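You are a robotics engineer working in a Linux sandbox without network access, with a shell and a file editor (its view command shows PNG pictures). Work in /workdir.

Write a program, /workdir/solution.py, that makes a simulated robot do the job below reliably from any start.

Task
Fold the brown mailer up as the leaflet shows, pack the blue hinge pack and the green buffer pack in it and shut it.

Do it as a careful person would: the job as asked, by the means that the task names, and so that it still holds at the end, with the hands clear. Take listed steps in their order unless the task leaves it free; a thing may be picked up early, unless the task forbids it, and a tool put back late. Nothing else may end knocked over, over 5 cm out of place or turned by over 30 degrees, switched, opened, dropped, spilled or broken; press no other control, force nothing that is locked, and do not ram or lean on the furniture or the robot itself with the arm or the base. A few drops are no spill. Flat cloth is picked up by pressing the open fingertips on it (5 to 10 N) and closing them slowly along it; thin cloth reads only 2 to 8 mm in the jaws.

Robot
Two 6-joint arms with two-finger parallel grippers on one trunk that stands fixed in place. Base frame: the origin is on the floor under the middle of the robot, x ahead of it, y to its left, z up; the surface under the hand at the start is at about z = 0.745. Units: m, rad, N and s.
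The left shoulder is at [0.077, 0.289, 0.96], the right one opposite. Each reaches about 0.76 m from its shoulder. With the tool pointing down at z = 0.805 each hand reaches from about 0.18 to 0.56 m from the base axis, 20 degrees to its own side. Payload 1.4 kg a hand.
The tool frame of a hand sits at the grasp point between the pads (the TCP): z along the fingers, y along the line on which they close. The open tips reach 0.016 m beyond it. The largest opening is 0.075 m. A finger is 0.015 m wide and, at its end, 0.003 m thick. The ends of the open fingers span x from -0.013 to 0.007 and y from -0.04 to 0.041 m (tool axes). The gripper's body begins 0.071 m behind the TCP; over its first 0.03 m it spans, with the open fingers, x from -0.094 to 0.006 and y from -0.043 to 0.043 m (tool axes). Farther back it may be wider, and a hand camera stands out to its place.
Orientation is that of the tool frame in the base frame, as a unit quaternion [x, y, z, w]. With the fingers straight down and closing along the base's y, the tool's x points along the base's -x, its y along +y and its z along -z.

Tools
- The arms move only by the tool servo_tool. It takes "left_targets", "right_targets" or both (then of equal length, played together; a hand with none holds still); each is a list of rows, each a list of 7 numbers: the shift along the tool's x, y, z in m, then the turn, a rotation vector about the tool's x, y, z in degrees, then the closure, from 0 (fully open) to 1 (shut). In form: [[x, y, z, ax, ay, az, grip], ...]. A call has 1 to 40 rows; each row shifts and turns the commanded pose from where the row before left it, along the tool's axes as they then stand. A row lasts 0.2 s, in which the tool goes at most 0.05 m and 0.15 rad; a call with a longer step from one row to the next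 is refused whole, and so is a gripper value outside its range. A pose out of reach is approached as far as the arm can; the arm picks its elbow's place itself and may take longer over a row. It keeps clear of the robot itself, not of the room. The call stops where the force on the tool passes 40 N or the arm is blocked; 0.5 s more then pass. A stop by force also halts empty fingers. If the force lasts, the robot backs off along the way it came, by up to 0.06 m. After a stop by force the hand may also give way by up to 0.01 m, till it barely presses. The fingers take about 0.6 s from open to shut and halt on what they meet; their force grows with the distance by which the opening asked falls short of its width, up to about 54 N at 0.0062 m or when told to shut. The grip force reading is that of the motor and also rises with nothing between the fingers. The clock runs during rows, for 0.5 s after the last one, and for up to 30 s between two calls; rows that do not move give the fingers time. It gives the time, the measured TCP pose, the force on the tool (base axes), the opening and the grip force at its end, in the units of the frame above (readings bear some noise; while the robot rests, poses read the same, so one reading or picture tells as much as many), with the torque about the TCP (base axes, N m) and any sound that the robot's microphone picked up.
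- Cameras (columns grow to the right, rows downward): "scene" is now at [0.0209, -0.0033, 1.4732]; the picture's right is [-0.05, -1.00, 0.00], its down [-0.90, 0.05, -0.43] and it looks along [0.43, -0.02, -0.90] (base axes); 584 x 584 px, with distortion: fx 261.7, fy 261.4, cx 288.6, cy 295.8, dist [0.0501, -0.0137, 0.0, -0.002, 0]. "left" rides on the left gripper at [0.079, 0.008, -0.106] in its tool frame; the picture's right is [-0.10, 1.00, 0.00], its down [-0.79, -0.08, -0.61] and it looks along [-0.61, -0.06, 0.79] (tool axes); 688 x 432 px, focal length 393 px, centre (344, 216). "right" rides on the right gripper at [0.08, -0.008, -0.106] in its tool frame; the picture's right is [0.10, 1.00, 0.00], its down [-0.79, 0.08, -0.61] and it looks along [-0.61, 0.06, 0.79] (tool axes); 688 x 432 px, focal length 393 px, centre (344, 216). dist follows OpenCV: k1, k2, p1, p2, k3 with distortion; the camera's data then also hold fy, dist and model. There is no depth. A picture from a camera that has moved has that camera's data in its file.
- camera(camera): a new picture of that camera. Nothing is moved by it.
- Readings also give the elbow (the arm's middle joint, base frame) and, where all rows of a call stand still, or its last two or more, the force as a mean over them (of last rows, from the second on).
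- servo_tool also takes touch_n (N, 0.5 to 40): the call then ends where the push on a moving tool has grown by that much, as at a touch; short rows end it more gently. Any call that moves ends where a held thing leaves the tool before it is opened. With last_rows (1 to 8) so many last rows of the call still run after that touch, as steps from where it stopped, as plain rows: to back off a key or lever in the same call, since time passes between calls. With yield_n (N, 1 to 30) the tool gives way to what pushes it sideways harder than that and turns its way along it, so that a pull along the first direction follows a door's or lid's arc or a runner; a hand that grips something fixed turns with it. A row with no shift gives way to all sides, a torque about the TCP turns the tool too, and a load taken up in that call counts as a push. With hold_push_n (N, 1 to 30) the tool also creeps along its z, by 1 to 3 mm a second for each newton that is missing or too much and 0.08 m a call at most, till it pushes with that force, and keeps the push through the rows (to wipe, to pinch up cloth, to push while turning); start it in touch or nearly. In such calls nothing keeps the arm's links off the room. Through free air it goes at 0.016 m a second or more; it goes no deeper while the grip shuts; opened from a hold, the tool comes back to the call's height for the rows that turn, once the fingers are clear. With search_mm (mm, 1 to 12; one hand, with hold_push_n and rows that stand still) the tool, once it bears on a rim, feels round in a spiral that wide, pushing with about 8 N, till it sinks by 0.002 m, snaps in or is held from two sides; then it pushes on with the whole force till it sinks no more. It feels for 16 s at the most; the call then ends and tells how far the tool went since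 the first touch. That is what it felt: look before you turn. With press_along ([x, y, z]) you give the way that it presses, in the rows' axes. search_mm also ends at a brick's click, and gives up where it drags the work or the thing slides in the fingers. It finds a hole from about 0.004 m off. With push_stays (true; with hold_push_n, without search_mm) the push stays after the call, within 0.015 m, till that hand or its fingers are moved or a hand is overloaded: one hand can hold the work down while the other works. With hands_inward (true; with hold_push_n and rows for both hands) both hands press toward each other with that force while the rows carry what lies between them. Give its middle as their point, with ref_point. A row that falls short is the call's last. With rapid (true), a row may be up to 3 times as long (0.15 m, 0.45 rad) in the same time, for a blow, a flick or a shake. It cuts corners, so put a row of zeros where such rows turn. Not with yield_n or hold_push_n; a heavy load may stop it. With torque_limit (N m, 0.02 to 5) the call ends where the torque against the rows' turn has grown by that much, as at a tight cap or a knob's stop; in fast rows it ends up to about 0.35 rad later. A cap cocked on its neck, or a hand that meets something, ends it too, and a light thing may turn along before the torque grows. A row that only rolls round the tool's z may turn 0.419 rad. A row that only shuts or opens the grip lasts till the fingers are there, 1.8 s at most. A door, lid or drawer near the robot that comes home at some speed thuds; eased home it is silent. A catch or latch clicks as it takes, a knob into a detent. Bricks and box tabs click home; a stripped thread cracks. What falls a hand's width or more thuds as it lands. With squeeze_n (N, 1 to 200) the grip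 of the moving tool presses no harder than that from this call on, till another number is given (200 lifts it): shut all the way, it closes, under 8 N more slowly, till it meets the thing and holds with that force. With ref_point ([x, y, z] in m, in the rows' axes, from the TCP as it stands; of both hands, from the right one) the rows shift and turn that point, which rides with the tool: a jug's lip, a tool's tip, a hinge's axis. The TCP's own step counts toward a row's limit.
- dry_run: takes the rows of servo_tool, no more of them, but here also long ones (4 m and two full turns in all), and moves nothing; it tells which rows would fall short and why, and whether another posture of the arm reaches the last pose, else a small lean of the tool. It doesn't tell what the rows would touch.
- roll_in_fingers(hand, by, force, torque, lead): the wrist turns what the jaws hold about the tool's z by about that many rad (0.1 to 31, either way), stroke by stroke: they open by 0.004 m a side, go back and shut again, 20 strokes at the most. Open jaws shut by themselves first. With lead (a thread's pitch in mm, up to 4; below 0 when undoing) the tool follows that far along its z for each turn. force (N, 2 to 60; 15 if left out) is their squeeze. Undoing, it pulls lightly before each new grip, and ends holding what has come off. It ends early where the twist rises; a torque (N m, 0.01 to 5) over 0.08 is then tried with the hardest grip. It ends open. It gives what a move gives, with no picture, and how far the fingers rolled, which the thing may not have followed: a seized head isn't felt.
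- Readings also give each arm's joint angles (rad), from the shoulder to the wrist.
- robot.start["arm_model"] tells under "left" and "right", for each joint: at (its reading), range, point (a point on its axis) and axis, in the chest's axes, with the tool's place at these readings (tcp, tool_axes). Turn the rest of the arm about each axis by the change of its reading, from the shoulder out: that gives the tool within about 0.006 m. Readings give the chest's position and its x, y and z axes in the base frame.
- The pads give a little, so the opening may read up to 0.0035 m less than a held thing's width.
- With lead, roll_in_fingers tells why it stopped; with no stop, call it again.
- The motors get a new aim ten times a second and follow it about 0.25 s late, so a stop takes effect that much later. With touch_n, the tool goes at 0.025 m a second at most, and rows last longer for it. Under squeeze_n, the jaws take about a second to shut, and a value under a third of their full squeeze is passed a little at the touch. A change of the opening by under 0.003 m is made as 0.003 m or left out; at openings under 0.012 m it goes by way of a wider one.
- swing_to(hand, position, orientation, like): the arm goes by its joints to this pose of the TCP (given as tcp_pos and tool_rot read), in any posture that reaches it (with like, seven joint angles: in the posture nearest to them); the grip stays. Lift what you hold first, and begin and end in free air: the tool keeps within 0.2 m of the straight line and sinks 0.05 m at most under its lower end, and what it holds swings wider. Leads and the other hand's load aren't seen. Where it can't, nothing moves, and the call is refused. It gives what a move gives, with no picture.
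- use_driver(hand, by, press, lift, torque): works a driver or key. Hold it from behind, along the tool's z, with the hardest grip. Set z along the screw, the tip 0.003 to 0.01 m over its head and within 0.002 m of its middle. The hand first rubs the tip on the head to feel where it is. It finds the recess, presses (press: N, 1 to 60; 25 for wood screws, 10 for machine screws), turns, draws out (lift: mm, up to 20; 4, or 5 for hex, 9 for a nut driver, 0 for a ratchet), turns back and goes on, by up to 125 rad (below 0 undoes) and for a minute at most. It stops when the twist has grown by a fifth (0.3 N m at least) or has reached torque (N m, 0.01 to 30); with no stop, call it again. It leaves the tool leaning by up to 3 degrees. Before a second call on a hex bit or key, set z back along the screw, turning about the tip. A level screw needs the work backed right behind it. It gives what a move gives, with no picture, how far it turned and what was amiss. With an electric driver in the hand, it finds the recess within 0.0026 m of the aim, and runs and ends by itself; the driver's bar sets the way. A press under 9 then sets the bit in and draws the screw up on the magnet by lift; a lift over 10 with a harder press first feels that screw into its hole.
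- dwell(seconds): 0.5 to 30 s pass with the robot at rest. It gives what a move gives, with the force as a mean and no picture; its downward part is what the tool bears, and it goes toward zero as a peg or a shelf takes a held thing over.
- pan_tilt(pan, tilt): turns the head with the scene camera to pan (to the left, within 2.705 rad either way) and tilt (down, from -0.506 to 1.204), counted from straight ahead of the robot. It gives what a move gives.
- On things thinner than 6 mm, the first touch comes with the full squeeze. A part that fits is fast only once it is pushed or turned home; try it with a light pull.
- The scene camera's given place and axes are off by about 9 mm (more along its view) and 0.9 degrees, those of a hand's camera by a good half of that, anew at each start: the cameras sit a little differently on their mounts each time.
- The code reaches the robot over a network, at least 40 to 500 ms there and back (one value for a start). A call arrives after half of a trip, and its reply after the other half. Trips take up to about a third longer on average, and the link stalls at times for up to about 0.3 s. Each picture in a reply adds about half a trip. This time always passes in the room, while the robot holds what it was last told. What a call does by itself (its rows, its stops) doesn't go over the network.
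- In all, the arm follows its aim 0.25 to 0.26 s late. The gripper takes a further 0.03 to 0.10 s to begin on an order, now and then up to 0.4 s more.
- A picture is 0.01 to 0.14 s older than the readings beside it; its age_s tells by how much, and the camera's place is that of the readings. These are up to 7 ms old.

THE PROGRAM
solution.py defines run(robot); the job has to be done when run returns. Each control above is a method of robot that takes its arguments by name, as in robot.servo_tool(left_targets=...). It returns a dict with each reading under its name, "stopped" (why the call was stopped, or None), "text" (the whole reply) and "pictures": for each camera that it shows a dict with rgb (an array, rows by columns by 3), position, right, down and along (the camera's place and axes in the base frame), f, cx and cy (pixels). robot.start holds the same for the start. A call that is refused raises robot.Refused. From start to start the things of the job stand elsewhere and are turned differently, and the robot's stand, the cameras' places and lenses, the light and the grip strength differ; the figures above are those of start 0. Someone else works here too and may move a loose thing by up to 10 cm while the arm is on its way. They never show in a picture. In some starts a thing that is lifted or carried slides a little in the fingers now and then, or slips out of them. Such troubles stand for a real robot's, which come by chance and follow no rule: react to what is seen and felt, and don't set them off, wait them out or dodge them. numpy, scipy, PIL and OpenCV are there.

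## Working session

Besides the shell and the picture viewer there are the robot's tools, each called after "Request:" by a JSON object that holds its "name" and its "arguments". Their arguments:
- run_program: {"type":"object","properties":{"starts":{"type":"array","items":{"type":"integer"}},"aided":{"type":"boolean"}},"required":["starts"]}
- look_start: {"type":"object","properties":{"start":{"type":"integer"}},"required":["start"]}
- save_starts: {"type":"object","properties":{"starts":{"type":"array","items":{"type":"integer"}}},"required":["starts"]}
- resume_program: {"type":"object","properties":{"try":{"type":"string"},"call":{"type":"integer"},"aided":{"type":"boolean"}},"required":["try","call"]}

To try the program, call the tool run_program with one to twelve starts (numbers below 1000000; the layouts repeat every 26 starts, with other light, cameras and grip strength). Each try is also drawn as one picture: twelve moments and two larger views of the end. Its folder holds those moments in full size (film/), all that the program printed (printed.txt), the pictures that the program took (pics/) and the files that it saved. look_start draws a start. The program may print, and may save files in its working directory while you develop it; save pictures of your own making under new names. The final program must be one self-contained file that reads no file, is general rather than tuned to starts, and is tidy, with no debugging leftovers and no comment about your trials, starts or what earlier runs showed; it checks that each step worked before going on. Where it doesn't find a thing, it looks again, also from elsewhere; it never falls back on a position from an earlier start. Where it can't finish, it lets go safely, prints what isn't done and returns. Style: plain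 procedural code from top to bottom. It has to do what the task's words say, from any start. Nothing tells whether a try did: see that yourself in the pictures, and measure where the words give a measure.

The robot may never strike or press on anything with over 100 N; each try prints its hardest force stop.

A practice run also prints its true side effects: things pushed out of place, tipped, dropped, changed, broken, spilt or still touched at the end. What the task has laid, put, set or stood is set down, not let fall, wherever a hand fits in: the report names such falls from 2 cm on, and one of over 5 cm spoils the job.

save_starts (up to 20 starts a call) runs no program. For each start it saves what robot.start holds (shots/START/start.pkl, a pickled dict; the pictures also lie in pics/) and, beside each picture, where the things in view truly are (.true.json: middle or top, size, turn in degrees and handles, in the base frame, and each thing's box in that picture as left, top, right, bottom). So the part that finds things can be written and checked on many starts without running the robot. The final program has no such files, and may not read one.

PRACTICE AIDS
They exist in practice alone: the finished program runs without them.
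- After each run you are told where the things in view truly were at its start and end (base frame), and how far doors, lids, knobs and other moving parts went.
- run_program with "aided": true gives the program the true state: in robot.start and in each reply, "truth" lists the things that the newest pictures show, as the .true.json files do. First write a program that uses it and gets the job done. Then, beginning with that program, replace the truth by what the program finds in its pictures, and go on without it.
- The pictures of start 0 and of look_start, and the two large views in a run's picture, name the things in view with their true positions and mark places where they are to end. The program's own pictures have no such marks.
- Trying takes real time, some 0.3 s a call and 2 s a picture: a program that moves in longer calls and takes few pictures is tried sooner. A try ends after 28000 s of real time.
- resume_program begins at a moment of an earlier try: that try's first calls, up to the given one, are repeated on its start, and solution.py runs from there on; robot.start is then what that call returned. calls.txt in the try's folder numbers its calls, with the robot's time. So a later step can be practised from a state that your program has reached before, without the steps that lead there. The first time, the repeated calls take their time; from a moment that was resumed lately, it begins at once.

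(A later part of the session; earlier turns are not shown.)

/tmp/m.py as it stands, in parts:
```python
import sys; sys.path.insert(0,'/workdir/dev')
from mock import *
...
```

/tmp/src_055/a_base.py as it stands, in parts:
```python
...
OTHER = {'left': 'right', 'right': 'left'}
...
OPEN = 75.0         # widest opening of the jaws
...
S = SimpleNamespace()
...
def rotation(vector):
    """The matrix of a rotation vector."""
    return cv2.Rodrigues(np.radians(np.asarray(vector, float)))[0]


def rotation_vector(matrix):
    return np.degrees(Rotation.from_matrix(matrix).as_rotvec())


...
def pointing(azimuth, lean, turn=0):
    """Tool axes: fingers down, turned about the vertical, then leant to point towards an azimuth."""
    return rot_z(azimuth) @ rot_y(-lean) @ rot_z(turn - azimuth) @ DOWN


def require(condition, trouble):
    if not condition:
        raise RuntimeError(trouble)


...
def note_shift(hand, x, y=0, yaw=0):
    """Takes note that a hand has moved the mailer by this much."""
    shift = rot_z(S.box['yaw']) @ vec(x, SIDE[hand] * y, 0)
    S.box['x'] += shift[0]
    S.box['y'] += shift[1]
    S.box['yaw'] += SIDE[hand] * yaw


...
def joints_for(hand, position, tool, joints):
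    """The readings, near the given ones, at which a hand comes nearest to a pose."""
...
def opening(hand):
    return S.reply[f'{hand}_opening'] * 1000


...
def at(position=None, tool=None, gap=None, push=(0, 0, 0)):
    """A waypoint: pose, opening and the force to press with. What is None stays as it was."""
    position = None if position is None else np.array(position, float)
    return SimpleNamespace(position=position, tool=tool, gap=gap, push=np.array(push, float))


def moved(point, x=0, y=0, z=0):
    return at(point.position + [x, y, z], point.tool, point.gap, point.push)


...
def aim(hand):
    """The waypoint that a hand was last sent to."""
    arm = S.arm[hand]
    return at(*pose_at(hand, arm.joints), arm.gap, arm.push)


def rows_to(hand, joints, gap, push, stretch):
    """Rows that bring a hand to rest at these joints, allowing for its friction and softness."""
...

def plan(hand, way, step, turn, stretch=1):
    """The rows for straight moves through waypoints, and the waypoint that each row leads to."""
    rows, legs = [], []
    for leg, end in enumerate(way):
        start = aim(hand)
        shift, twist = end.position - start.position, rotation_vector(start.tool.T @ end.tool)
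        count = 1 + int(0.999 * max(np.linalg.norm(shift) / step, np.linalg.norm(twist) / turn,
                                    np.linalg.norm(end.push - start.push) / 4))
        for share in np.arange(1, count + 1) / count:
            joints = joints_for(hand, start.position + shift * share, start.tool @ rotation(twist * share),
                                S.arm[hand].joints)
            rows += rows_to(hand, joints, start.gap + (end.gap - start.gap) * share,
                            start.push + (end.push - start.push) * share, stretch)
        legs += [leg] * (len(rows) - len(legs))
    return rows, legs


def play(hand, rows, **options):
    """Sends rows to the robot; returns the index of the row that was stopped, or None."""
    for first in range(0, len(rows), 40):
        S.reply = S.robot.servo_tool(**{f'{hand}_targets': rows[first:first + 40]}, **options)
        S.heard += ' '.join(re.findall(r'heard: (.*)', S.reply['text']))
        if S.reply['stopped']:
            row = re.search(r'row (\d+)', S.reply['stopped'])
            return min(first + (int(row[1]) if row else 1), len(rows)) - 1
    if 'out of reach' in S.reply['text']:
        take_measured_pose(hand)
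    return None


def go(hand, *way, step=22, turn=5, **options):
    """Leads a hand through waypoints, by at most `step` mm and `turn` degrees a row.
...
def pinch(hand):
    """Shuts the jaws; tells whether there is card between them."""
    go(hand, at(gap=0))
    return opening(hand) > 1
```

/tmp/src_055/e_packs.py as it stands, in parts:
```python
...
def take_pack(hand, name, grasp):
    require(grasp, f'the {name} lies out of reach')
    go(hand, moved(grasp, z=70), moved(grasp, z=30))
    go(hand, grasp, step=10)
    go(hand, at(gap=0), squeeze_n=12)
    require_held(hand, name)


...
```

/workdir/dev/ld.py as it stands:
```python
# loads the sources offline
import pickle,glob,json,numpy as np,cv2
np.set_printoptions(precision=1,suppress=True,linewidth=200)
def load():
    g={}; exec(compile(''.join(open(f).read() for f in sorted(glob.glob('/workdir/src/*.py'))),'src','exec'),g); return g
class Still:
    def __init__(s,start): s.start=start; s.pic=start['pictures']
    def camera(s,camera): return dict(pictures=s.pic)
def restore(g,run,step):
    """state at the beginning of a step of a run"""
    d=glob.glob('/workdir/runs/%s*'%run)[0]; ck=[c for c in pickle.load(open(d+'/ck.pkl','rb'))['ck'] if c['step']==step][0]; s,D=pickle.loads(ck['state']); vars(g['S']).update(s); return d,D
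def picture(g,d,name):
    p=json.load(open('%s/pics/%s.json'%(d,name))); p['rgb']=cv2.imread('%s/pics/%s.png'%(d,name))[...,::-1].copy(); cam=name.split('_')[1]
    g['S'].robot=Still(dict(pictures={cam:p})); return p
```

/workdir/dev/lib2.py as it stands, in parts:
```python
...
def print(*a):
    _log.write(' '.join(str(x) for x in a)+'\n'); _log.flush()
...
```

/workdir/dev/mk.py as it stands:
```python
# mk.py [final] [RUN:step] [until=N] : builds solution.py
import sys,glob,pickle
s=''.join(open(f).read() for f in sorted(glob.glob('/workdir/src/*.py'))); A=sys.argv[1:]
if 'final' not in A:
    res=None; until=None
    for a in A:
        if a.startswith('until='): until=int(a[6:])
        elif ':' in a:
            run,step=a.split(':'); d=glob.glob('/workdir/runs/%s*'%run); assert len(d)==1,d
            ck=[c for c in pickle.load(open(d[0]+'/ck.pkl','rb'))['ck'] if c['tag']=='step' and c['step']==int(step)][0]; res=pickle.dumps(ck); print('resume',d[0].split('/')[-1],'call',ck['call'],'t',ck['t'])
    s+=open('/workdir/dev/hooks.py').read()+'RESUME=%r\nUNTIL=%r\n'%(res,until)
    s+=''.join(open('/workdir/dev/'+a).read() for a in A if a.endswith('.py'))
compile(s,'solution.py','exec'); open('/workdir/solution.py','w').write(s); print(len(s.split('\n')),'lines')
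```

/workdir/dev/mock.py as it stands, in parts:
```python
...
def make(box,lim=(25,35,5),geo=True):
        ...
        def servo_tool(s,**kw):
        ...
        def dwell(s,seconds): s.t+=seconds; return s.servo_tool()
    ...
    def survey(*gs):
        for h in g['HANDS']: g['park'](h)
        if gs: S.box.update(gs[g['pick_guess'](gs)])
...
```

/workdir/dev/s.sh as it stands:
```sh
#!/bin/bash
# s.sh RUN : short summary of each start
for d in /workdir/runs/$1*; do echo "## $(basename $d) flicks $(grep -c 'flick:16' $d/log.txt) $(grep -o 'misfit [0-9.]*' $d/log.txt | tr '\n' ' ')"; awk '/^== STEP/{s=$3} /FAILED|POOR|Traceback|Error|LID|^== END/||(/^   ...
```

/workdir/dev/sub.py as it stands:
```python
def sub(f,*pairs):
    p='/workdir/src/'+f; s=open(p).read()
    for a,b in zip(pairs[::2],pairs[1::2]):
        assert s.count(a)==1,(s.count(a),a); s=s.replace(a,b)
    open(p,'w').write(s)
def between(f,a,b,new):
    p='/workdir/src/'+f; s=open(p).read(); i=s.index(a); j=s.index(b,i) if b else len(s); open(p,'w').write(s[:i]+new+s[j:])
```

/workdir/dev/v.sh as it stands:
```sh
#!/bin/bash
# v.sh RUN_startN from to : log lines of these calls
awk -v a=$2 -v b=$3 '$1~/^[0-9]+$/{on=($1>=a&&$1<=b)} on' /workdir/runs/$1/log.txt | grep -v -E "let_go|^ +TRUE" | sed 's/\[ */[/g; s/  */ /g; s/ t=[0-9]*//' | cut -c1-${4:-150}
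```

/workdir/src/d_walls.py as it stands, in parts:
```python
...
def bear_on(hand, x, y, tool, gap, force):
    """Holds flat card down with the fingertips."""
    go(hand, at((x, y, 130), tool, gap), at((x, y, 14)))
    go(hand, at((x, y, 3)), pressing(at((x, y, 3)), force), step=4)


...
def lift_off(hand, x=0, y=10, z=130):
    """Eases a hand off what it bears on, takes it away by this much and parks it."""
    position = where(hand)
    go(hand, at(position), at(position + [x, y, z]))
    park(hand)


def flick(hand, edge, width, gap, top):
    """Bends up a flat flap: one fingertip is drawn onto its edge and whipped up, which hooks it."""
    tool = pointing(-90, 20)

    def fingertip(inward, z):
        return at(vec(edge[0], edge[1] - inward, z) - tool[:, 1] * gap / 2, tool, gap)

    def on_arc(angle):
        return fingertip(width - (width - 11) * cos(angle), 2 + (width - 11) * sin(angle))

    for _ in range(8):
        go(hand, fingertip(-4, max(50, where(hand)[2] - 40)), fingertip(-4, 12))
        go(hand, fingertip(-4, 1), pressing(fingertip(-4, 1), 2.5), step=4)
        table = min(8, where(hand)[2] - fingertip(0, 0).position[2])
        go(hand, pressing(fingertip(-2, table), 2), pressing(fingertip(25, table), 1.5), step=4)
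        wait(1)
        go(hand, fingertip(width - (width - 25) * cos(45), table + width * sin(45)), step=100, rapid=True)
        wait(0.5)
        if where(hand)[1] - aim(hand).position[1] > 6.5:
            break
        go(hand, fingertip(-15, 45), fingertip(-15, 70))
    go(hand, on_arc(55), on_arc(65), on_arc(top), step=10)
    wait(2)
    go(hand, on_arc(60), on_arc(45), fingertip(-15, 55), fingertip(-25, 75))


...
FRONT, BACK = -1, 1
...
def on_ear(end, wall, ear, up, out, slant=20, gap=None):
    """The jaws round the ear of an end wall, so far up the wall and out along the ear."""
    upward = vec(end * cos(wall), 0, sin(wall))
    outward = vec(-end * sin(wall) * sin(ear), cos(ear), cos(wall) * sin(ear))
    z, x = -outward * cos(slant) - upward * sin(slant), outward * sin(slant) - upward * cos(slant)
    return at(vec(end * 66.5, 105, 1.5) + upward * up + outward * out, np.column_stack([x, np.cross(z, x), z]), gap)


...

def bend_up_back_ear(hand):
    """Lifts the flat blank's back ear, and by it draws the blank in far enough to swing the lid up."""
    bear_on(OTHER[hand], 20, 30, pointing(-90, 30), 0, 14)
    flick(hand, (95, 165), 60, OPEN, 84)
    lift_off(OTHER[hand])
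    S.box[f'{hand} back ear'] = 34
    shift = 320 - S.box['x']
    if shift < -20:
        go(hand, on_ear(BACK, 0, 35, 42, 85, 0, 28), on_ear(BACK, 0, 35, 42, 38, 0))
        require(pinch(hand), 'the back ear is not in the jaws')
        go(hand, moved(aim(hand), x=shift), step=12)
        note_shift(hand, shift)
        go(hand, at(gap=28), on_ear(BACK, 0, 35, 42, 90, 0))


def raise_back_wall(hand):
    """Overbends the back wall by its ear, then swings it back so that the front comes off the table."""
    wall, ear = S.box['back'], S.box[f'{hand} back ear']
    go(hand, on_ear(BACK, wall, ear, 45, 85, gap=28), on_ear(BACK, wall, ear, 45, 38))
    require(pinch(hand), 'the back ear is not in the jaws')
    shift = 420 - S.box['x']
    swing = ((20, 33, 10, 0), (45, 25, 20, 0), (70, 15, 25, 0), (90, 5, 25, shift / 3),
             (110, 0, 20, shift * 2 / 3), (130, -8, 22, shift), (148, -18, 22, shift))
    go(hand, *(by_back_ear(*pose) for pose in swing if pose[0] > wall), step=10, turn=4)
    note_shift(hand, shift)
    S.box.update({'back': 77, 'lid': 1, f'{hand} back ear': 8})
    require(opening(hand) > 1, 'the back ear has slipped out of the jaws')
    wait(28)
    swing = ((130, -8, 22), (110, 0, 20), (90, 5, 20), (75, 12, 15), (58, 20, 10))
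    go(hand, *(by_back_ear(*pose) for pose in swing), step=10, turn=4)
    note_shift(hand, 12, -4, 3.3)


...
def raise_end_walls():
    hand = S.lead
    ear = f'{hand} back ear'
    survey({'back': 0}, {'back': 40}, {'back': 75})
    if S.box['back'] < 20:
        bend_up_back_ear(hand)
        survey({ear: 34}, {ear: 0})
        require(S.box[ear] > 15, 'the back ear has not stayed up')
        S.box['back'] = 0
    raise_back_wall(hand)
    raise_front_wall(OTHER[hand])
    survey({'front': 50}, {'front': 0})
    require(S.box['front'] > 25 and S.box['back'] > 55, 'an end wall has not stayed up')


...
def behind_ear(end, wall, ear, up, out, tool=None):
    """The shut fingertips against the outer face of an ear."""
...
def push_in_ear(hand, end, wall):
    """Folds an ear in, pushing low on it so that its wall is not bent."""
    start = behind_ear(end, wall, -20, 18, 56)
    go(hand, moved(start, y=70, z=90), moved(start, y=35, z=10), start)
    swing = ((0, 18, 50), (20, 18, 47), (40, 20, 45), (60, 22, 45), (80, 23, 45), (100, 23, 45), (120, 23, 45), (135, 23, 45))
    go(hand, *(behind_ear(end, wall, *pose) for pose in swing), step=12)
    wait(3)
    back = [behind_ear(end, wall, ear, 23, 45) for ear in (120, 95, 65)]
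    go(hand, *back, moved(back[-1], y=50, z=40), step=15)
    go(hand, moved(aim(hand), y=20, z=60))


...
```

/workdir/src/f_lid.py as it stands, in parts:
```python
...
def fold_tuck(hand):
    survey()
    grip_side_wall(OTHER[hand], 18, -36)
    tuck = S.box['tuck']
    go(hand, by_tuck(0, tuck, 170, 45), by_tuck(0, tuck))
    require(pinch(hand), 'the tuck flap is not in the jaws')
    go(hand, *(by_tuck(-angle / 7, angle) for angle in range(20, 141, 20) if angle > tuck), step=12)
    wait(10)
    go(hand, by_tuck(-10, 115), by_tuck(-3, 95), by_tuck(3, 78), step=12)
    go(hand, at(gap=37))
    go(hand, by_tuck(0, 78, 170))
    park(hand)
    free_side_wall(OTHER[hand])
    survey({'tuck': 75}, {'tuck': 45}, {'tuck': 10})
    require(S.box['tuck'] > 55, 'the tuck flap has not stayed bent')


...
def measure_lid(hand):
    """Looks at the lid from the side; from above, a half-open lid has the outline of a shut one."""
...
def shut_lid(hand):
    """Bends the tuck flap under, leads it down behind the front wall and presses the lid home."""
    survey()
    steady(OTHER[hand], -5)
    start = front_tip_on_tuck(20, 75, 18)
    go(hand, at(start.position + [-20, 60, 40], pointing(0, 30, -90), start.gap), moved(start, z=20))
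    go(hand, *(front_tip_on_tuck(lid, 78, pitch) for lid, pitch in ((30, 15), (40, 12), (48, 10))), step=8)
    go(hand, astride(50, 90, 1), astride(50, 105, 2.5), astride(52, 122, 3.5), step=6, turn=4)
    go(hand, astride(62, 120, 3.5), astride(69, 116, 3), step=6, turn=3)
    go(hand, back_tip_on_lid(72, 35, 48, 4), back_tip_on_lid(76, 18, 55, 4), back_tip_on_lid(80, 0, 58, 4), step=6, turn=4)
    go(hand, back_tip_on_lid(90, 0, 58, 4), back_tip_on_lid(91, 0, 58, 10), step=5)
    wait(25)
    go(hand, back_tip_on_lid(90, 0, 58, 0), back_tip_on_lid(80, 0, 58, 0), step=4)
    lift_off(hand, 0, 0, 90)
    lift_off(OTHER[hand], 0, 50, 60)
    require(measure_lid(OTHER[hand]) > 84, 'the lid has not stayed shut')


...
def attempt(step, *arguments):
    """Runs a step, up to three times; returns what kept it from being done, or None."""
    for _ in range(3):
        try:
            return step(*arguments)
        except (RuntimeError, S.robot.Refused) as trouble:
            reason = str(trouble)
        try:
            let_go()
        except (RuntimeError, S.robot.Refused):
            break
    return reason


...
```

```bash
cd /workdir; dev/s.sh 059_start13; dev/v.sh 059_start13 45 200 150 | head -150
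```

```text
## 059_start13 flicks 18 misfit 1.20 
  [1] 72 FAILED the back ear is not in the jaws
  [1] 153 FAILED the back ear has not stayed up
  [3] 285 FAILED the left back ear has not stayed in
  [3] 312 FAILED the left back ear has not stayed in
  [3] 339 FAILED the left back ear has not stayed in
  [3] == END t=787 box [-1  0  0] -0 B=59 F=72 lbe=24 lfe=73 rbe=4 rfe=-1
50 SURVEY raise_end_walls:3 at 443 112 -2.4 moved 0 -0 q=0.95 miss=11 extra=0 
51 l bear_on:2 [19 29 14] e [-1 -1 0] 0 F [1 0 0] op 0 | box [0 0 0] 0 
52 l bear_on:3 [19 30 3] e [-1 0 0] 1 F [-2 2 18] op 0 | box [0 0 0] 0 
53 r flick:11 [99 131 30] e [4 -3 5] 2 F [0 0 0] op 75 | box [0 0 0] 0 
54 r flick:12 [93 136 8] e [-2 2 -6] 1 F [2 0 4] op 75 | box [0 0 0] 0 
55 r flick:14 [86 134 -5] e [-9 29 -13] 6 F [0 -6 3] op 75 | box [0 1 0] 0 
57 r flick:16 [91 103 48] e [0 6 -2] 1 F [0 2 -1] op 75 SHORT 4 | box [0 1 0] 0 
59 r flick:20 [91 146 79] e [-3 1 -3] 1 F [1 1 -2] op 75 | box [0 1 0] 0 
60 r flick:11 [95 133 27] e [1 0 2] 0 F [-1 -1 0] op 75 | box [0 1 0] 0 
61 r flick:12 [95 136 11] e [0 2 -3] 0 F [2 0 4] op 75 | box [0 1 0] 0 
62 r flick:14 [102 127 18] e [8 22 7] 4 F [1 -4 5] op 75 | box [0 1 0] 0 
64 r flick:16 [95 124 37] e [3 28 -16] 4 F [1 -4 0] op 75 SHORT 4 | box [0 1 0] 0 rbe=24
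66 r flick:21 [91 77 62] e [1 -1 0] 0 F [0 1 -1] op 75 SHORT 5 | box [0 1 0] 0 rbe=7
67 wait 2 | box [0 1 0] 0 
68 r flick:23 [93 157 84] e [-2 2 -4] 1 F [2 1 -1] op 75 | box [0 1 0] 0 
69 l lift_off:3 [19 39 135] e [0 -1 2] 0 F [2 -1 -1] op 0 | box [0 0 0] 0 
71 r bend_up_back_ear:8 [109 134 25] e [1 -2 1] 0 F [0 0 -1] op 28 | box [0 0 0] 0 
72 r bend_up_back_ear:9 [110 135 25] e [2 -1 2] 0 F [-2 -1 1] op 0 | box [0 0 0] 0 
72 FAILED the back ear is not in the jaws
83 SURVEY raise_end_walls:3 at 443 112 -2.4 moved 0 0 q=0.92 miss=6 extra=0 rbe=34 
84 l bear_on:2 [21 29 14] e [1 -1 0] 0 F [0 0 1] op 0 | box [0 0 0] -0 
85 l bear_on:3 [20 30 3] e [0 0 0] 1 F [-2 1 16] op 0 | box [0 0 0] -0 
86 r flick:11 [96 132 22] e [1 -2 -3] 1 F [2 1 -2] op 75 | box [0 0 0] -0 
87 r flick:12 [95 135 10] e [1 1 -4] 1 F [3 1 5] op 75 | box [0 0 0] -0 
88 r flick:14 [98 126 11] e [4 21 1] 3 F [1 -4 4] op 75 | box [1 1 0] -0 
90 r flick:16 [103 109 52] e [11 12 0] 3 F [1 -2 0] op 75 SHORT 3 | box [1 1 0] -0 rbe=40
92 r flick:20 [95 145 84] e [0 0 1] 0 F [0 1 -1] op 75 | box [1 1 0] -0 rbe=26
93 r flick:11 [96 133 25] e [1 -1 0] 1 F [0 0 1] op 75 | box [1 1 0] -0 
94 r flick:12 [93 135 9] e [-2 2 -5] 1 F [0 -1 4] op 75 | box [1 1 0] -0 
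95 r flick:14 [95 130 10] e [1 25 1] 4 F [0 -5 5] op 75 | box [1 1 0] -0 
97 r flick:16 [90 100 42] e [-1 4 -9] 1 F [0 -1 0] op 75 SHORT 4 | box [1 1 0] -0 rbe=52
99 r flick:20 [91 149 77] e [-3 4 -6] 1 F [0 0 0] op 75 | box [1 1 0] -0 rbe=26
100 r flick:11 [95 133 25] e [1 -1 0] 1 F [0 0 -1] op 75 | box [1 1 0] -0 
101 r flick:12 [94 134 10] e [-1 0 -4] 1 F [0 0 5] op 75 | box [1 1 0] -0 
102 r flick:14 [96 124 10] e [2 19 1] 4 F [-1 -2 5] op 75 | box [1 1 0] -0 
104 r flick:16 [94 95 53] e [2 -1 1] 1 F [2 0 -1] op 75 SHORT 3 | box [1 1 0] -0 rbe=49
106 r flick:20 [95 146 85] e [1 1 2] 0 F [1 0 0] op 75 | box [1 1 0] -0 rbe=28
107 r flick:11 [97 132 27] e [2 -2 2] 1 F [-2 -1 2] op 75 | box [1 1 0] -0 
108 r flick:12 [93 134 10] e [-2 0 -3] 1 F [-1 -1 4] op 75 | box [1 1 0] -0 
109 r flick:14 [94 129 9] e [0 23 -2] 4 F [0 -4 3] op 75 | box [1 1 0] -0 
111 r flick:16 [90 98 44] e [-1 2 -8] 1 F [1 0 -2] op 75 SHORT 4 | box [1 1 0] -0 rbe=53
113 r flick:20 [90 147 73] e [-5 3 -10] 2 F [0 0 -1] op 75 | box [1 1 0] -0 rbe=28
114 r flick:11 [96 134 23] e [1 0 -2] 0 F [0 0 -1] op 75 | box [1 1 0] -0 
115 r flick:12 [95 136 9] e [0 2 -5] 1 F [1 0 5] op 75 | box [1 1 0] -0 
116 r flick:14 [95 114 4] e [1 9 -5] 2 F [-1 -1 4] op 75 | box [1 1 0] -0 rbe=31
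118 r flick:16 [93 98 43] e [1 2 -8] 1 F [1 -1 -1] op 75 SHORT 4 | box [1 1 0] -0 rbe=55
120 r flick:20 [93 147 80] e [-2 2 -3] 1 F [-2 0 -1] op 75 | box [1 1 0] -0 rbe=29
121 r flick:11 [94 133 24] e [-1 -1 -1] 0 F [-2 -2 1] op 75 | box [1 1 0] -0 
122 r flick:12 [94 135 9] e [0 2 -4] 1 F [-1 0 5] op 75 | box [1 1 0] -0 
123 r flick:14 [94 114 2] e [0 9 -7] 3 F [0 -1 -1] op 75 | box [1 1 0] -0 rbe=31
125 r flick:16 [93 97 43] e [1 1 -8] 1 F [1 0 -1] op 75 SHORT 4 | box [1 1 0] -0 rbe=54
127 r flick:20 [91 148 77] e [-3 3 -6] 1 F [0 0 -1] op 75 | box [1 1 0] -0 rbe=29
128 r flick:11 [95 132 25] e [0 -2 0] 0 F [-3 -1 0] op 75 | box [1 1 0] -0 
129 r flick:12 [94 136 10] e [-1 2 -4] 1 F [0 -1 6] op 75 | box [1 1 0] -0 
130 r flick:14 [97 112 8] e [3 7 -2] 2 F [0 -2 3] op 75 | box [1 1 0] -0 
132 r flick:16 [93 99 45] e [1 3 -7] 1 F [0 -2 -2] op 75 SHORT 4 | box [1 1 0] -0 rbe=54
134 r flick:20 [93 147 77] e [-2 2 -6] 1 F [0 0 0] op 75 | box [1 1 0] -0 rbe=29
135 r flick:11 [97 131 27] e [2 -3 3] 1 F [-1 -1 1] op 75 | box [1 1 0] -0 
136 r flick:12 [93 134 10] e [-2 0 -4] 1 F [-2 -2 4] op 75 | box [1 1 0] -0 
137 r flick:14 [97 119 11] e [3 14 1] 3 F [0 -3 5] op 75 | box [1 1 0] -0 
139 r flick:16 [90 99 41] e [-2 2 -10] 1 F [0 0 -2] op 75 SHORT 3 | box [1 1 0] -0 rbe=52
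141 r flick:20 [97 144 88] e [2 -1 5] 1 F [-1 1 0] op 75 | box [1 1 0] -0 rbe=29
142 r flick:21 [88 78 60] e [-2 0 -2] 1 F [0 0 0] op 75 SHORT 5 | box [1 1 0] -0 
143 wait 2 | box [1 1 0] -0 
144 r flick:23 [92 155 85] e [-2 0 -2] 1 F [1 1 0] op 75 | box [1 1 0] -0 
145 l lift_off:3 [21 37 134] e [1 -3 1] 1 F [-2 0 -2] op 0 | box [1 1 0] -0 
147 r bend_up_back_ear:8 [108 134 25] e [0 -2 1] 0 F [-5 -2 0] op 28 | box [1 1 1] -0 
148 r bend_up_back_ear:9 [110 134 23] e [1 -2 0] 0 F [-1 0 0] op 2 | box [1 4 2] -0 rbe=34
149 r bend_up_back_ear:10 [-15 137 22] e [0 0 -1] 1 F [2 0 -1] op 2 | box [-126 0 1] -0 
150 r bend_up_back_ear:12 [108 180 54] e [-1 1 0] 1 F [1 1 -1] op 28 | box [-3 0 1] -0 rbe=29
152 r park:5 [-7 518 189] e [2 0 4] 1 F [1 1 0] op 75 | box [-3 0 1] -0 
153 SURVEY raise_end_walls:6 at 318 118 -2.0 moved -2 0 q=0.59 miss=546 extra=26 
153 FAILED the back ear has not stayed up
159 r park:5 [-9 518 190] e [1 0 4] 1 F [2 -1 1] op 75 | box [-1 0 1] -0 
162 SURVEY raise_end_walls:3 at 318 118 -2.0 moved 0 0 q=0.60 miss=546 extra=26 
163 l bear_on:2 [19 28 12] e [-1 -2 -2] 1 F [1 1 1] op 0 | box [-1 -1 1] -0 
164 l bear_on:3 [19 30 2] e [-1 0 -1] 0 F [-2 3 20] op 0 | box [-1 -1 0] -0 
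165 r flick:11 [95 132 27] e [0 -2 2] 0 F [0 0 1] op 75 | box [-1 -1 0] -0 
166 r flick:12 [92 137 11] e [-3 3 -3] 1 F [1 0 6] op 75 | box [-1 -1 0] -0 
167 r flick:14 [91 127 8] e [-4 22 -2] 5 F [-2 -5 4] op 75 | box [-1 -1 0] -0 
169 r flick:16 [92 97 51] e [-3 3 -2] 2 F [-3 -1 -1] op 75 | box [-1 -1 0] -0 rbe=59
171 r flick:20 [95 146 84] e [0 2 1] 1 F [1 0 0] op 75 | box [-1 -1 0] -0 rbe=31
172 r flick:11 [93 133 27] e [-2 0 2] 1 F [0 0 1] op 75 | box [-1 -1 0] -0 
173 r flick:12 [92 137 11] e [-3 3 -3] 1 F [-1 -1 4] op 75 | box [-1 -1 0] -0 
174 r flick:14 [93 120 9] e [-2 15 -2] 4 F [1 0 0] op 75 | box [-1 -1 0] -0 
176 r flick:16 [93 98 48] e [-2 3 -5] 2 F [0 0 -1] op 75 | box [-1 -1 0] -0 rbe=58
178 r flick:20 [96 146 83] e [1 1 0] 0 F [0 1 0] op 75 | box [-1 -1 0] -0 rbe=31
179 r flick:11 [93 133 26] e [-2 -1 1] 1 F [2 1 0] op 75 | box [-1 -1 0] -0 
180 r flick:12 [91 137 10] e [-4 3 -3] 1 F [-1 -1 5] op 75 | box [-1 -1 0] -0 
181 r flick:14 [92 128 8] e [-3 23 -2] 5 F [-2 -5 4] op 75 | box [-1 -1 0] -0 
183 r flick:16 [92 97 50] e [-3 3 -3] 1 F [2 2 0] op 75 | box [-1 -1 0] -0 rbe=60
185 r flick:20 [95 146 83] e [0 1 0] 1 F [0 0 0] op 75 | box [-1 -1 0] -0 rbe=32
186 r flick:11 [92 132 26] e [-3 -2 2] 0 F [-1 0 0] op 75 | box [-1 -1 0] -0 
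187 r flick:12 [90 136 10] e [-5 2 -4] 1 F [-1 0 4] op 75 | box [-1 -1 0] -0 
188 r flick:14 [90 129 8] e [-5 24 -2] 6 F [-2 -4 4] op 75 | box [-1 -1 0] -0 
190 r flick:16 [92 94 48] e [-3 -1 -4] 2 F [2 0 -2] op 75 | box [-1 -1 0] -0 rbe=61
192 r flick:20 [96 144 85] e [1 0 2] 0 F [2 1 -1] op 75 | box [-1 -1 0] -0 rbe=33
193 r flick:11 [93 133 26] e [-2 0 1] 1 F [-1 -1 1] op 75 | box [-1 -1 0] -0 
194 r flick:12 [92 136 10] e [-3 3 -3] 1 F [0 0 6] op 75 | box [-1 -1 0] -0 
195 r flick:14 [93 125 9] e [-2 20 -2] 5 F [-2 -4 3] op 75 | box [-1 -1 0] -0 
197 r flick:16 [92 96 48] e [-3 1 -5] 2 F [0 -2 -1] op 75 | box [-1 -1 0] -0 rbe=59
199 r flick:20 [95 143 84] e [0 -1 1] 1 F [1 1 -1] op 75 | box [-1 -1 0] -0 rbe=33
200 r flick:11 [93 131 25] e [-2 -2 0] 0 F [0 0 1] op 75 | box [-1 -1 0] -0 
```

```bash
cd /workdir; cat > solution.py <<'EOF'
import numpy as np
from scipy.spatial.transform import Rotation as R
def run(robot):
    r=robot.dwell(seconds=0.5)
    M=R.from_quat(r['right_tool_rot']).as_matrix()
    r=robot.servo_tool(right_targets=[[0,0,0,0,0,0,1]]*3,squeeze_n=25); print(r['right_finger_force'],r['right_opening'])
    rows=[list(M.T@[0,0,.02])+[0,0,0,1]]*5+[list(M.T@[0,.02,0])+[0,0,0,1]]*5+[[0,0,0,0,0,0,1]]*5
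    r=robot.servo_tool(right_targets=rows); print(r['stopped'],r['right_finger_force'],r['right_opening'])
    rows=[list(M.T@[0,-.02,0])+[0,0,0,1]]*5+[list(M.T@[0,0,-.01])+[0,0,0,1]]*10
    r=robot.servo_tool(right_targets=rows); print(r['stopped'],r['right_finger_force'],r['right_opening'])
    r=robot.servo_tool(right_targets=[[0,0,0,0,0,0,0]]*4+[list(M.T@[0,0,.02])+[0,0,0,0]]*5,squeeze_n=200)
EOF
dev/s.sh 059 | grep '##'
```

```text
## 059_start10 flicks 3 misfit 1.03 
## 059_start11 flicks 3 misfit 1.15 
## 059_start13 flicks 18 misfit 1.20 
## 059_start14 flicks 4 misfit 1.06 
## 059_start3 flicks 3 misfit 1.17 
## 059_start4 flicks 4 misfit 0.93 
## 059_start8 flicks 5 misfit 0.96 
## 059_start9 flicks 6 misfit 1.32 
```

Request:
{"name": "resume_program", "arguments": {"try": "059_start4", "call": 319}}

```text
start 4: the program ran to its end; ended at 747 s after 5 calls; force stops 0; side effects: none; picture: runs/062_start4/film.png
truly, at the start (base frame, m): brown mailer middle [0.325, 0.075, 0.746], turned -90.0 degrees; blue hinge pack middle [0.386, 0.435, 0.755], turned -170.0 degrees; brown mailer inside top [0.329, 0.075, 0.748], turned -90.0 degrees; green buffer pack middle [0.31, -0.275, 0.754], turned -87.0 degrees; brown mailer right front ear middle [0.226, -0.06, 0.746], turned to -0.0 degrees (shut 90.0, open 0.0); brown mailer right outer wall middle [0.325, -0.067, 0.746], turned to 0.0 degrees (shut 90.0, open 0.0); brown mailer right wall top middle [0.325, -0.105, 0.746], turned to 0.0 degrees (shut 90.0, open 0.0); brown mailer right inner wall middle [0.325, -0.142, 0.746], turned to 0.0 degrees (shut 90.0, open 0.0); brown mailer front wall middle [0.225, 0.075, 0.746], turned to 0.0 degrees (shut 90.0, open 0.0); brown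 mailer right back ear middle [0.424, -0.06, 0.746], turned to 0.0 degrees (shut 90.0, open 0.0); brown mailer back wall middle [0.426, 0.075, 0.746], turned to -0.0 degrees (shut 90.0, open 0.0); brown mailer right lid wing middle [0.526, -0.048, 0.746], turned to 0.0 degrees (shut 90.0, open 0.0); brown mailer left inner wall middle [0.325, 0.292, 0.746], turned to 0.0 degrees (shut 90.0, open 0.0); brown mailer left front ear middle [0.226, 0.21, 0.746], turned to -0.0 degrees (shut 90.0, open 0.0); brown mailer left outer wall middle [0.325, 0.217, 0.746], turned to 0.0 degrees (shut 90.0, open 0.0); brown mailer lid middle [0.524, 0.075, 0.746], turned to 0.0 degrees (shut 90.0, open 0.0)
truly, at the end (base frame, m): brown mailer middle [0.427, -0.005, 0.746], turned -91.0 degrees; blue hinge pack middle [0.432, 0.03, 0.758], turned -91.0 degrees; brown mailer inside top [0.431, -0.005, 0.748], turned -91.0 degrees; green buffer pack middle [0.402, -0.282, 0.754], turned -91.0 degrees; brown mailer right wall top middle [0.425, -0.111, 0.815], turned to 87.5 degrees (shut 90.0, open 0.0); brown mailer right lid wing middle [0.493, -0.129, 0.881], turned to 0.0 degrees (shut 90.0, open 0.0); brown mailer right outer wall middle [0.425, -0.114, 0.781], turned to 89.6 degrees (shut 90.0, open 0.0); brown mailer right inner wall middle [0.425, -0.107, 0.781], turned to 91.9 degrees (shut 90.0, open 0.0); brown mailer front wall middle [0.36, -0.004, 0.78], turned to 89.3 degrees (shut 90.0, open 0.0); brown mailer lid middle [0.495, -0.006, 0.879], turned to 0.0 degrees (shut 90.0, open 0.0); brown mailer back wall middle [0.493, -0.006, 0.781], turned to 89.3 degrees (shut 90.0, open 0.0); brown mailer tuck flap middle [0.496, -0.007, 0.975], turned to -0.0 degrees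 (shut 90.0, open 0.0); brown mailer left lid wing middle [0.497, 0.116, 0.881], turned to 0.0 degrees (shut 90.0, open 0.0); brown mailer left wall top middle [0.428, 0.1, 0.814], turned to 90.6 degrees (shut 90.0, open 0.0); brown mailer left outer wall middle [0.428, 0.103, 0.781], turned to 89.6 degrees (shut 90.0, open 0.0); brown mailer left inner wall middle [0.428, 0.096, 0.781], turned to 88.8 degrees (shut 90.0, open 0.0)
truly, parts that move: brown mailer right front ear turns from 90 (shut) to 0 (open) degrees: -0 at the start, -0 to -0 on the way, -0 at the end; brown mailer right outer wall turns from 90 (shut) to 0 (open) degrees: 0 at the start, 0 to 89.6 on the way, 89.6 at the end; brown mailer right wall top turns from 90 (shut) to 0 (open) degrees: 0 at the start, 0 to 87.5 on the way, 87.5 at the end; brown mailer right inner wall turns from 90 (shut) to 0 (open) degrees: 0 at the start, 0 to 91.9 on the way, 91.9 at the end; brown mailer front wall turns from 90 (shut) to 0 (open) degrees: 0 at the start, 0 to 89.3 on the way, 89.3 at the end; brown mailer right back ear turns from 90 (shut) to 0 (open) degrees: 0 at the start, 0 to 0 on the way, 0 at the end; brown mailer back wall turns from 90 (shut) to 0 (open) degrees: -0 at the start, -0 to 89.3 on the way, 89.3 at the end; brown mailer right lid wing turns from 90 (shut) to 0 (open) degrees: 0 at the start, 0 to 0 on the way, 0 at the end
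22.3 0.0485
None 23.3 0.0485
None 22.7 0.0485
```

```bash
cd /workdir; cat > /tmp/e.py <<'EOF'
import sys; sys.path.insert(0,'/workdir/dev')
from sub import *
between('a_base.py','def plan(','def play(','''def plan(hand, way, step, turn, stretch=1):
    """The rows for straight moves through waypoints, and the waypoint that each row leads to."""
    arm, rows, legs = S.arm[hand], [], []
    for leg, end in enumerate(way):
        start = aim(hand)
        shift, twist = end.position - start.position, rotation_vector(start.tool.T @ end.tool)
        count = 1 + int(0.999 * max(np.linalg.norm(shift) / step, np.linalg.norm(twist) / turn,
                                    np.linalg.norm(end.push - start.push) / 4))
        for share in np.arange(1, count + 1) / count:
            joints = joints_for(hand, start.position + shift * share, start.tool @ rotation(twist * share),
                                arm.joints)
            # A nearly straight arm swings far for a small step, and would swerve if it were hurried.
            swing = np.degrees(np.abs(joints - arm.joints)[:3].max())
            for left in range(1 + int(swing / max(2, step / 4)), 0, -1):
                rows += rows_to(hand, arm.joints + (joints - arm.joints) / left,
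                                start.gap + (end.gap - start.gap) * share,
                                start.push + (end.push - start.push) * share, stretch)
        legs += [leg] * (len(rows) - len(legs))
    return rows, legs


''')
between('d_walls.py','def bend_up_back_ear','def raise_back_wall','''def bend_up_back_ear(hand):
    """Lifts the flat blank's back ear, and by it draws the blank in far enough to swing the lid up."""
    beside = on_ear(BACK, 0, 33, 42, 90, 0, 28)
    bear_on(OTHER[hand], 20, 30, pointing(-90, 30), 0, 14)
    for _ in range(5):
        flick(hand, (95, 165), 60, OPEN, 84)
        go(hand, beside, on_ear(BACK, 0, 33, 42, 38, 0))
        if pinch(hand):
            break
        go(hand, at(gap=28), beside, moved(beside, z=40))
    require(opening(hand) > 1, 'the back ear cannot be lifted')
    lift_off(OTHER[hand])
    shift = min(0, 320 - S.box['x'])
    go(hand, moved(aim(hand), x=shift), step=12)
    note_shift(hand, shift)
    go(hand, at(gap=28), beside)
    S.box[f'{hand} back ear'] = 33


''')
sub('d_walls.py','''        survey({ear: 34}, {ear: 0})
        require(S.box[ear] > 15, 'the back ear has not stayed up')
''','''        survey()
''',"    ear = f'{hand} back ear'\n    survey({'back': 0}","    survey({'back': 0}",
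'for _ in range(8):\n        go(hand, fingertip','for _ in range(3):\n        go(hand, fingertip',
'''    for _ in range(3):
        flick(hand, (0, 248)''','''    for _ in range(6):
        flick(hand, (0, 248)''',
'behind_ear(end, wall, -20, 18, 56)','behind_ear(end, wall, -15, 18, 56)')
sub('e_packs.py','squeeze_n=12','squeeze_n=20')
sub('f_lid.py','measure_lid(OTHER[hand]) > 84','measure_lid(OTHER[hand]) > 78')
EOF
python3 /tmp/e.py; cat dev/mock.py | head -60; cat /tmp/m.py
```

```text
# offline rehearsal with a perfect robot: python errors, long rows, IK shortfalls, clearances
import sys; sys.path.insert(0,'/workdir/dev')
from ld import *; import viz
from scipy.spatial import cKDTree
def dense(G): return np.vstack([np.vstack([x,(x[:,None]+x[None]).reshape(-1,3)/2]) if len(x)<17 else np.vstack([x[:13]*t+x[13:]*(1-t) for t in np.linspace(0,1,9)]) for x in G])
def make(box,lim=(25,35,5),geo=True):
    g=load(); S=g['S']; st=pickle.load(open('/workdir/shots/0/start.pkl','rb')); trace=[]
    class Mock:
        start=st; Refused=KeyError; width=2; t=0
        def servo_tool(s,**kw):
            r=dict(S.reply,text='heard: click',stopped=None); k=3 if kw.get('rapid') else 1
            for h in g['HANDS']:
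                a=S.arm[h]; r[h+'_joint angles']=np.insert(a.joints+g['PLAY']*a.way,2,0); r[h+'_opening']=max(a.gap,s.width)/1e3
                for row in kw.get(h+'_targets',[]):
                    s.t+=.2
                    if np.linalg.norm(row[:3])>.05*k or np.linalg.norm(row[3:6])>8.5*k: print('LONG ROW',h,np.round(row,3))
            s.t+=.7
            return r
        def dwell(s,seconds): s.t+=seconds; return s.servo_tool()
    g['set_up'](Mock()); S.box=g['flat_blank'](*box[:2],745,box[2] if len(box)>2 else 0)
    def survey(*gs):
        for h in g['HANDS']: g['park'](h)
        if gs: S.box.update(gs[g['pick_guess'](gs)])
    g['survey']=survey; g['pick_guess']=lambda gs:0; jf=g['joints_for']; go=g['go']
    def joints_for(h,p,R,q):
        q=jf(h,p,R,q); pp,RR=g['pose_at'](h,q); trace.append((h,q,np.linalg.norm(p-pp),np.linalg.norm(g['rotation_vector'](R@RR.T)))); return q
    def parts(h,q,op):
        a=S.arm[h]; R=np.eye(3); t=a.chest; P=[];A=[]
        for ax,pt,d in zip(a.axes,a.points,q-a.home):
            P.append(R@pt+t);A.append(R@ax); r=g['rotation'](ax*np.degrees(d)); t=R@(pt-r@pt)+t; R=R@r
        p,R,_=g['forward'](h,q); wc=p+R@[-44,0,-182]; d=(P[4]-wc)/np.linalg.norm(P[4]-wc)
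        return [x@R.T+p for x in viz.gripper(op)]+[viz.cyl(wc+d*30,wc+d*88,31),viz.cyl(P[3]-A[3]*35,P[3]+A[3]*35,31),viz.cyl(P[3],P[2],28)]
    def go2(h,*way,**kw):
        trace.clear(); op=S.arm[h].gap; go(h,*way,**kw); w=[999,999,999,0,0]; o=g['OTHER'][h]; f=sys._getframe(1)
        O=cKDTree(dense(parts(o,S.arm[o].joints,S.arm[o].gap))) if geo else None
        for _,q,e0,e1 in trace[::2]+trace[-1:]:
            w[3:]=max(w[3],e0),max(w[4],e1)
            if not geo: continue
            C=parts(h,q,min(op,S.arm[h].gap)); A=dense(C); d=np.linalg.norm(np.maximum(0,np.c_[A[:,0]-160,np.abs(A[:,2]-848)-18,np.abs(A[:,1])-350]),axis=1).min()
            w[:3]=min(w[0],d),min(w[1],O.query(A)[0].min()),min(w[2],min(x[:,2].min() for x in C[10:])-745)
        if w[0]<lim[0] or w[1]<lim[1] or w[2]<lim[2] or w[3]>2 or w[4]>3: print(box,f.f_code.co_name,f.f_lineno-f.f_code.co_firstlineno,h,g['aim'](h).position.round(),'plate %.0f hands %.0f table %.0f ik %.0f %.0f'%tuple(w))
    g['joints_for']=joints_for; g['go']=go2
    return g
if __name__=='__main__':
  for box in eval(sys.argv[1]):
    g=make(box); S=g['S']; n=[0]
    for name,step,*a in g['STEPS'][1:]:
        n[0]=0
        def pg(gs):
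            n[0]+=1
            return -1 if step.__name__=='fold_side_wall' and n[0]==1 else 0
        g['pick_guess']=pg; S.robot.width=2
        if step.__name__=='pack':
            c=[0]; S.robot.width=g['PACKS'][a[0]][0][0]; g['look']=lambda c:None
            g['place_in_tray']=lambda v,n:(c.__setitem__(0,c[0]+1),None if c[0]==1 else 1)[1]; g['find_pack']=lambda v,n:(340,330 if a[1]>0 else -300,20)
        step(*a)
    print(box,'time %.0f'%S.robot.t)
import sys; sys.path.insert(0,'/workdir/dev')
from mock import *
g=make((420,0)); S=g['S']; S.lead='left'; g["measure_lid"]=lambda h:90
for name,step,*a in g['STEPS'][10:]: step(*a)
```

```bash
cd /workdir; dev/v.sh 059_start13 262 290 160; ls start0/pics pics | head -30
```

```text
263 r park:5 [-109 527 190] e [0 1 4] 0 F [0 0 0] op 75 | box [-1 0 0] -0 
264 SURVEY crease_front_wall:16 at 411 124 -1.2 moved 1 0 q=0.93 miss=0 extra=0 F=79 B=76 Lid=1 rbe=8 
== STEP 3 fold_ears left call 264
266 r park:5 [-109 527 190] e [0 1 4] 0 F [1 0 0] op 75 | box [-1 0 0] -0 
267 SURVEY fold_ears:1 at 411 124 -1.2 moved 0 -0 q=0.91 miss=1 extra=0 F=79 B=76 Lid=1 rbe=8 
268 r bear_on:2 [-3 39 14] e [-3 -3 0] 1 F [2 1 1] op 54 | box [-1 0 0] -0 
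269 r bear_on:3 [-6 43 2] e [-6 1 -1] 1 F [0 0 16] op 54 | box [-1 0 0] -0 
270 l push_in_ear:3 [-92 160 15] e [2 3 1] 1 F [2 5 2] op 0 | box [0 -1 0] -0 lfe=3
271 l push_in_ear:5 [-33 78 32] e [4 2 1] 1 F [2 2 -1] op 0 | box [0 -1 0] -0 F=79 lfe=125
272 wait 3 | box [0 -1 0] -0 
273 l push_in_ear:8 [-33 176 73] e [0 -2 1] 0 F [0 0 -1] op 0 | box [0 -1 0] -0 lfe=71
274 l push_in_ear:9 [-31 196 133] e [2 -2 1] 0 F [2 0 -1] op 0 | box [0 -1 0] -0 
275 l push_in_ear:3 [91 153 10] e [-3 -3 -3] 1 F [0 0 0] op 0 | box [0 -1 0] -0 
276 l push_in_ear:5 [40 78 32] e [2 2 -1] 1 F [-2 0 1] op 0 | box [0 -1 0] -0 B=65 F=72 lbe=18
277 wait 3 | box [0 -1 0] -0 
278 l push_in_ear:8 [35 176 73] e [0 -3 -1] 0 F [-2 -1 1] op 0 | box [0 -1 0] -0 lbe=20
279 l push_in_ear:9 [35 196 135] e [0 -2 1] 0 F [-1 -1 0] op 0 | box [0 -1 0] -0 
281 r lift_off:3 [-7 52 132] e [0 -1 1] 1 F [-1 0 -1] op 54 | box [0 -1 0] -0 
285 SURVEY fold_ears:8 at 411 123 -1.2 moved 0 -1 q=0.88 miss=1 extra=12 F=79 B=66 Lid=1 lfe=70 lbe=18 rbe=8 
285 FAILED the left back ear has not stayed in
pics:
m.png

start0/pics:
000_left.json
000_left.png
000_right.json
000_right.png
000_scene.json
000_scene.png
```

```bash
cd /workdir; cat > /tmp/m2.py <<'EOF'
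import sys; sys.path.insert(0,'/workdir/dev')
from mock import *
for box in ((292,-75),(292,125),(292,0),(375,0),(440,125)):
    g=make(box); S=g['S']; S.lead='left' if box[1]<0 else 'right'
    for h in g['HANDS']: g['park'](h)
    g['bend_up_back_ear'](S.lead); print(box,S.robot.t)
EOF
python3 /tmp/m2.py 2>&1 | cut -c1-140 | uniq | head -50; python3 dev/mk.py
```

```text
(292, -75) 69.10000000000025
(292, 125) 68.50000000000024
(292, 0) 69.70000000000026
(375, 0) 72.3000000000003
(440, 125) flick 11 right [ 92. 135.  25.] plate 150 hands 132 table 84 ik 7 10
(440, 125) flick 12 right [ 93. 135.  14.] plate 182 hands 134 table 74 ik 2 5
(440, 125) flick 14 right [ 91. 107.  13.] plate 177 hands 107 table 71 ik 4 6
(440, 125) flick 16 right [92. 96. 55.] plate 180 hands 97 table 92 ik 4 9
(440, 125) flick 20 right [ 91. 146.  82.] plate 188 hands 112 table 114 ik 4 5
(440, 125) flick 11 right [ 92. 135.  25.] plate 178 hands 134 table 84 ik 3 4
(440, 125) flick 12 right [ 93. 135.  14.] plate 182 hands 134 table 74 ik 2 5
(440, 125) flick 14 right [ 91. 107.  13.] plate 177 hands 107 table 71 ik 4 6
(440, 125) flick 16 right [92. 96. 55.] plate 180 hands 97 table 92 ik 4 9
(440, 125) flick 20 right [ 91. 146.  82.] plate 188 hands 112 table 114 ik 4 5
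(440, 125) flick 11 right [ 92. 135.  25.] plate 178 hands 134 table 84 ik 3 4
(440, 125) flick 12 right [ 93. 135.  14.] plate 182 hands 134 table 74 ik 2 5
(440, 125) flick 14 right [ 91. 107.  13.] plate 177 hands 107 table 71 ik 4 6
(440, 125) flick 16 right [92. 96. 55.] plate 180 hands 97 table 92 ik 4 9
(440, 125) flick 20 right [ 91. 146.  82.] plate 188 hands 112 table 114 ik 4 5
(440, 125) flick 21 right [89. 78. 62.] plate 187 hands 78 table 113 ik 7 10
(440, 125) flick 23 right [ 92. 156.  87.] plate 184 hands 87 table 110 ik 3 5
(440, 125) 87.30000000000048
1567 lines
```

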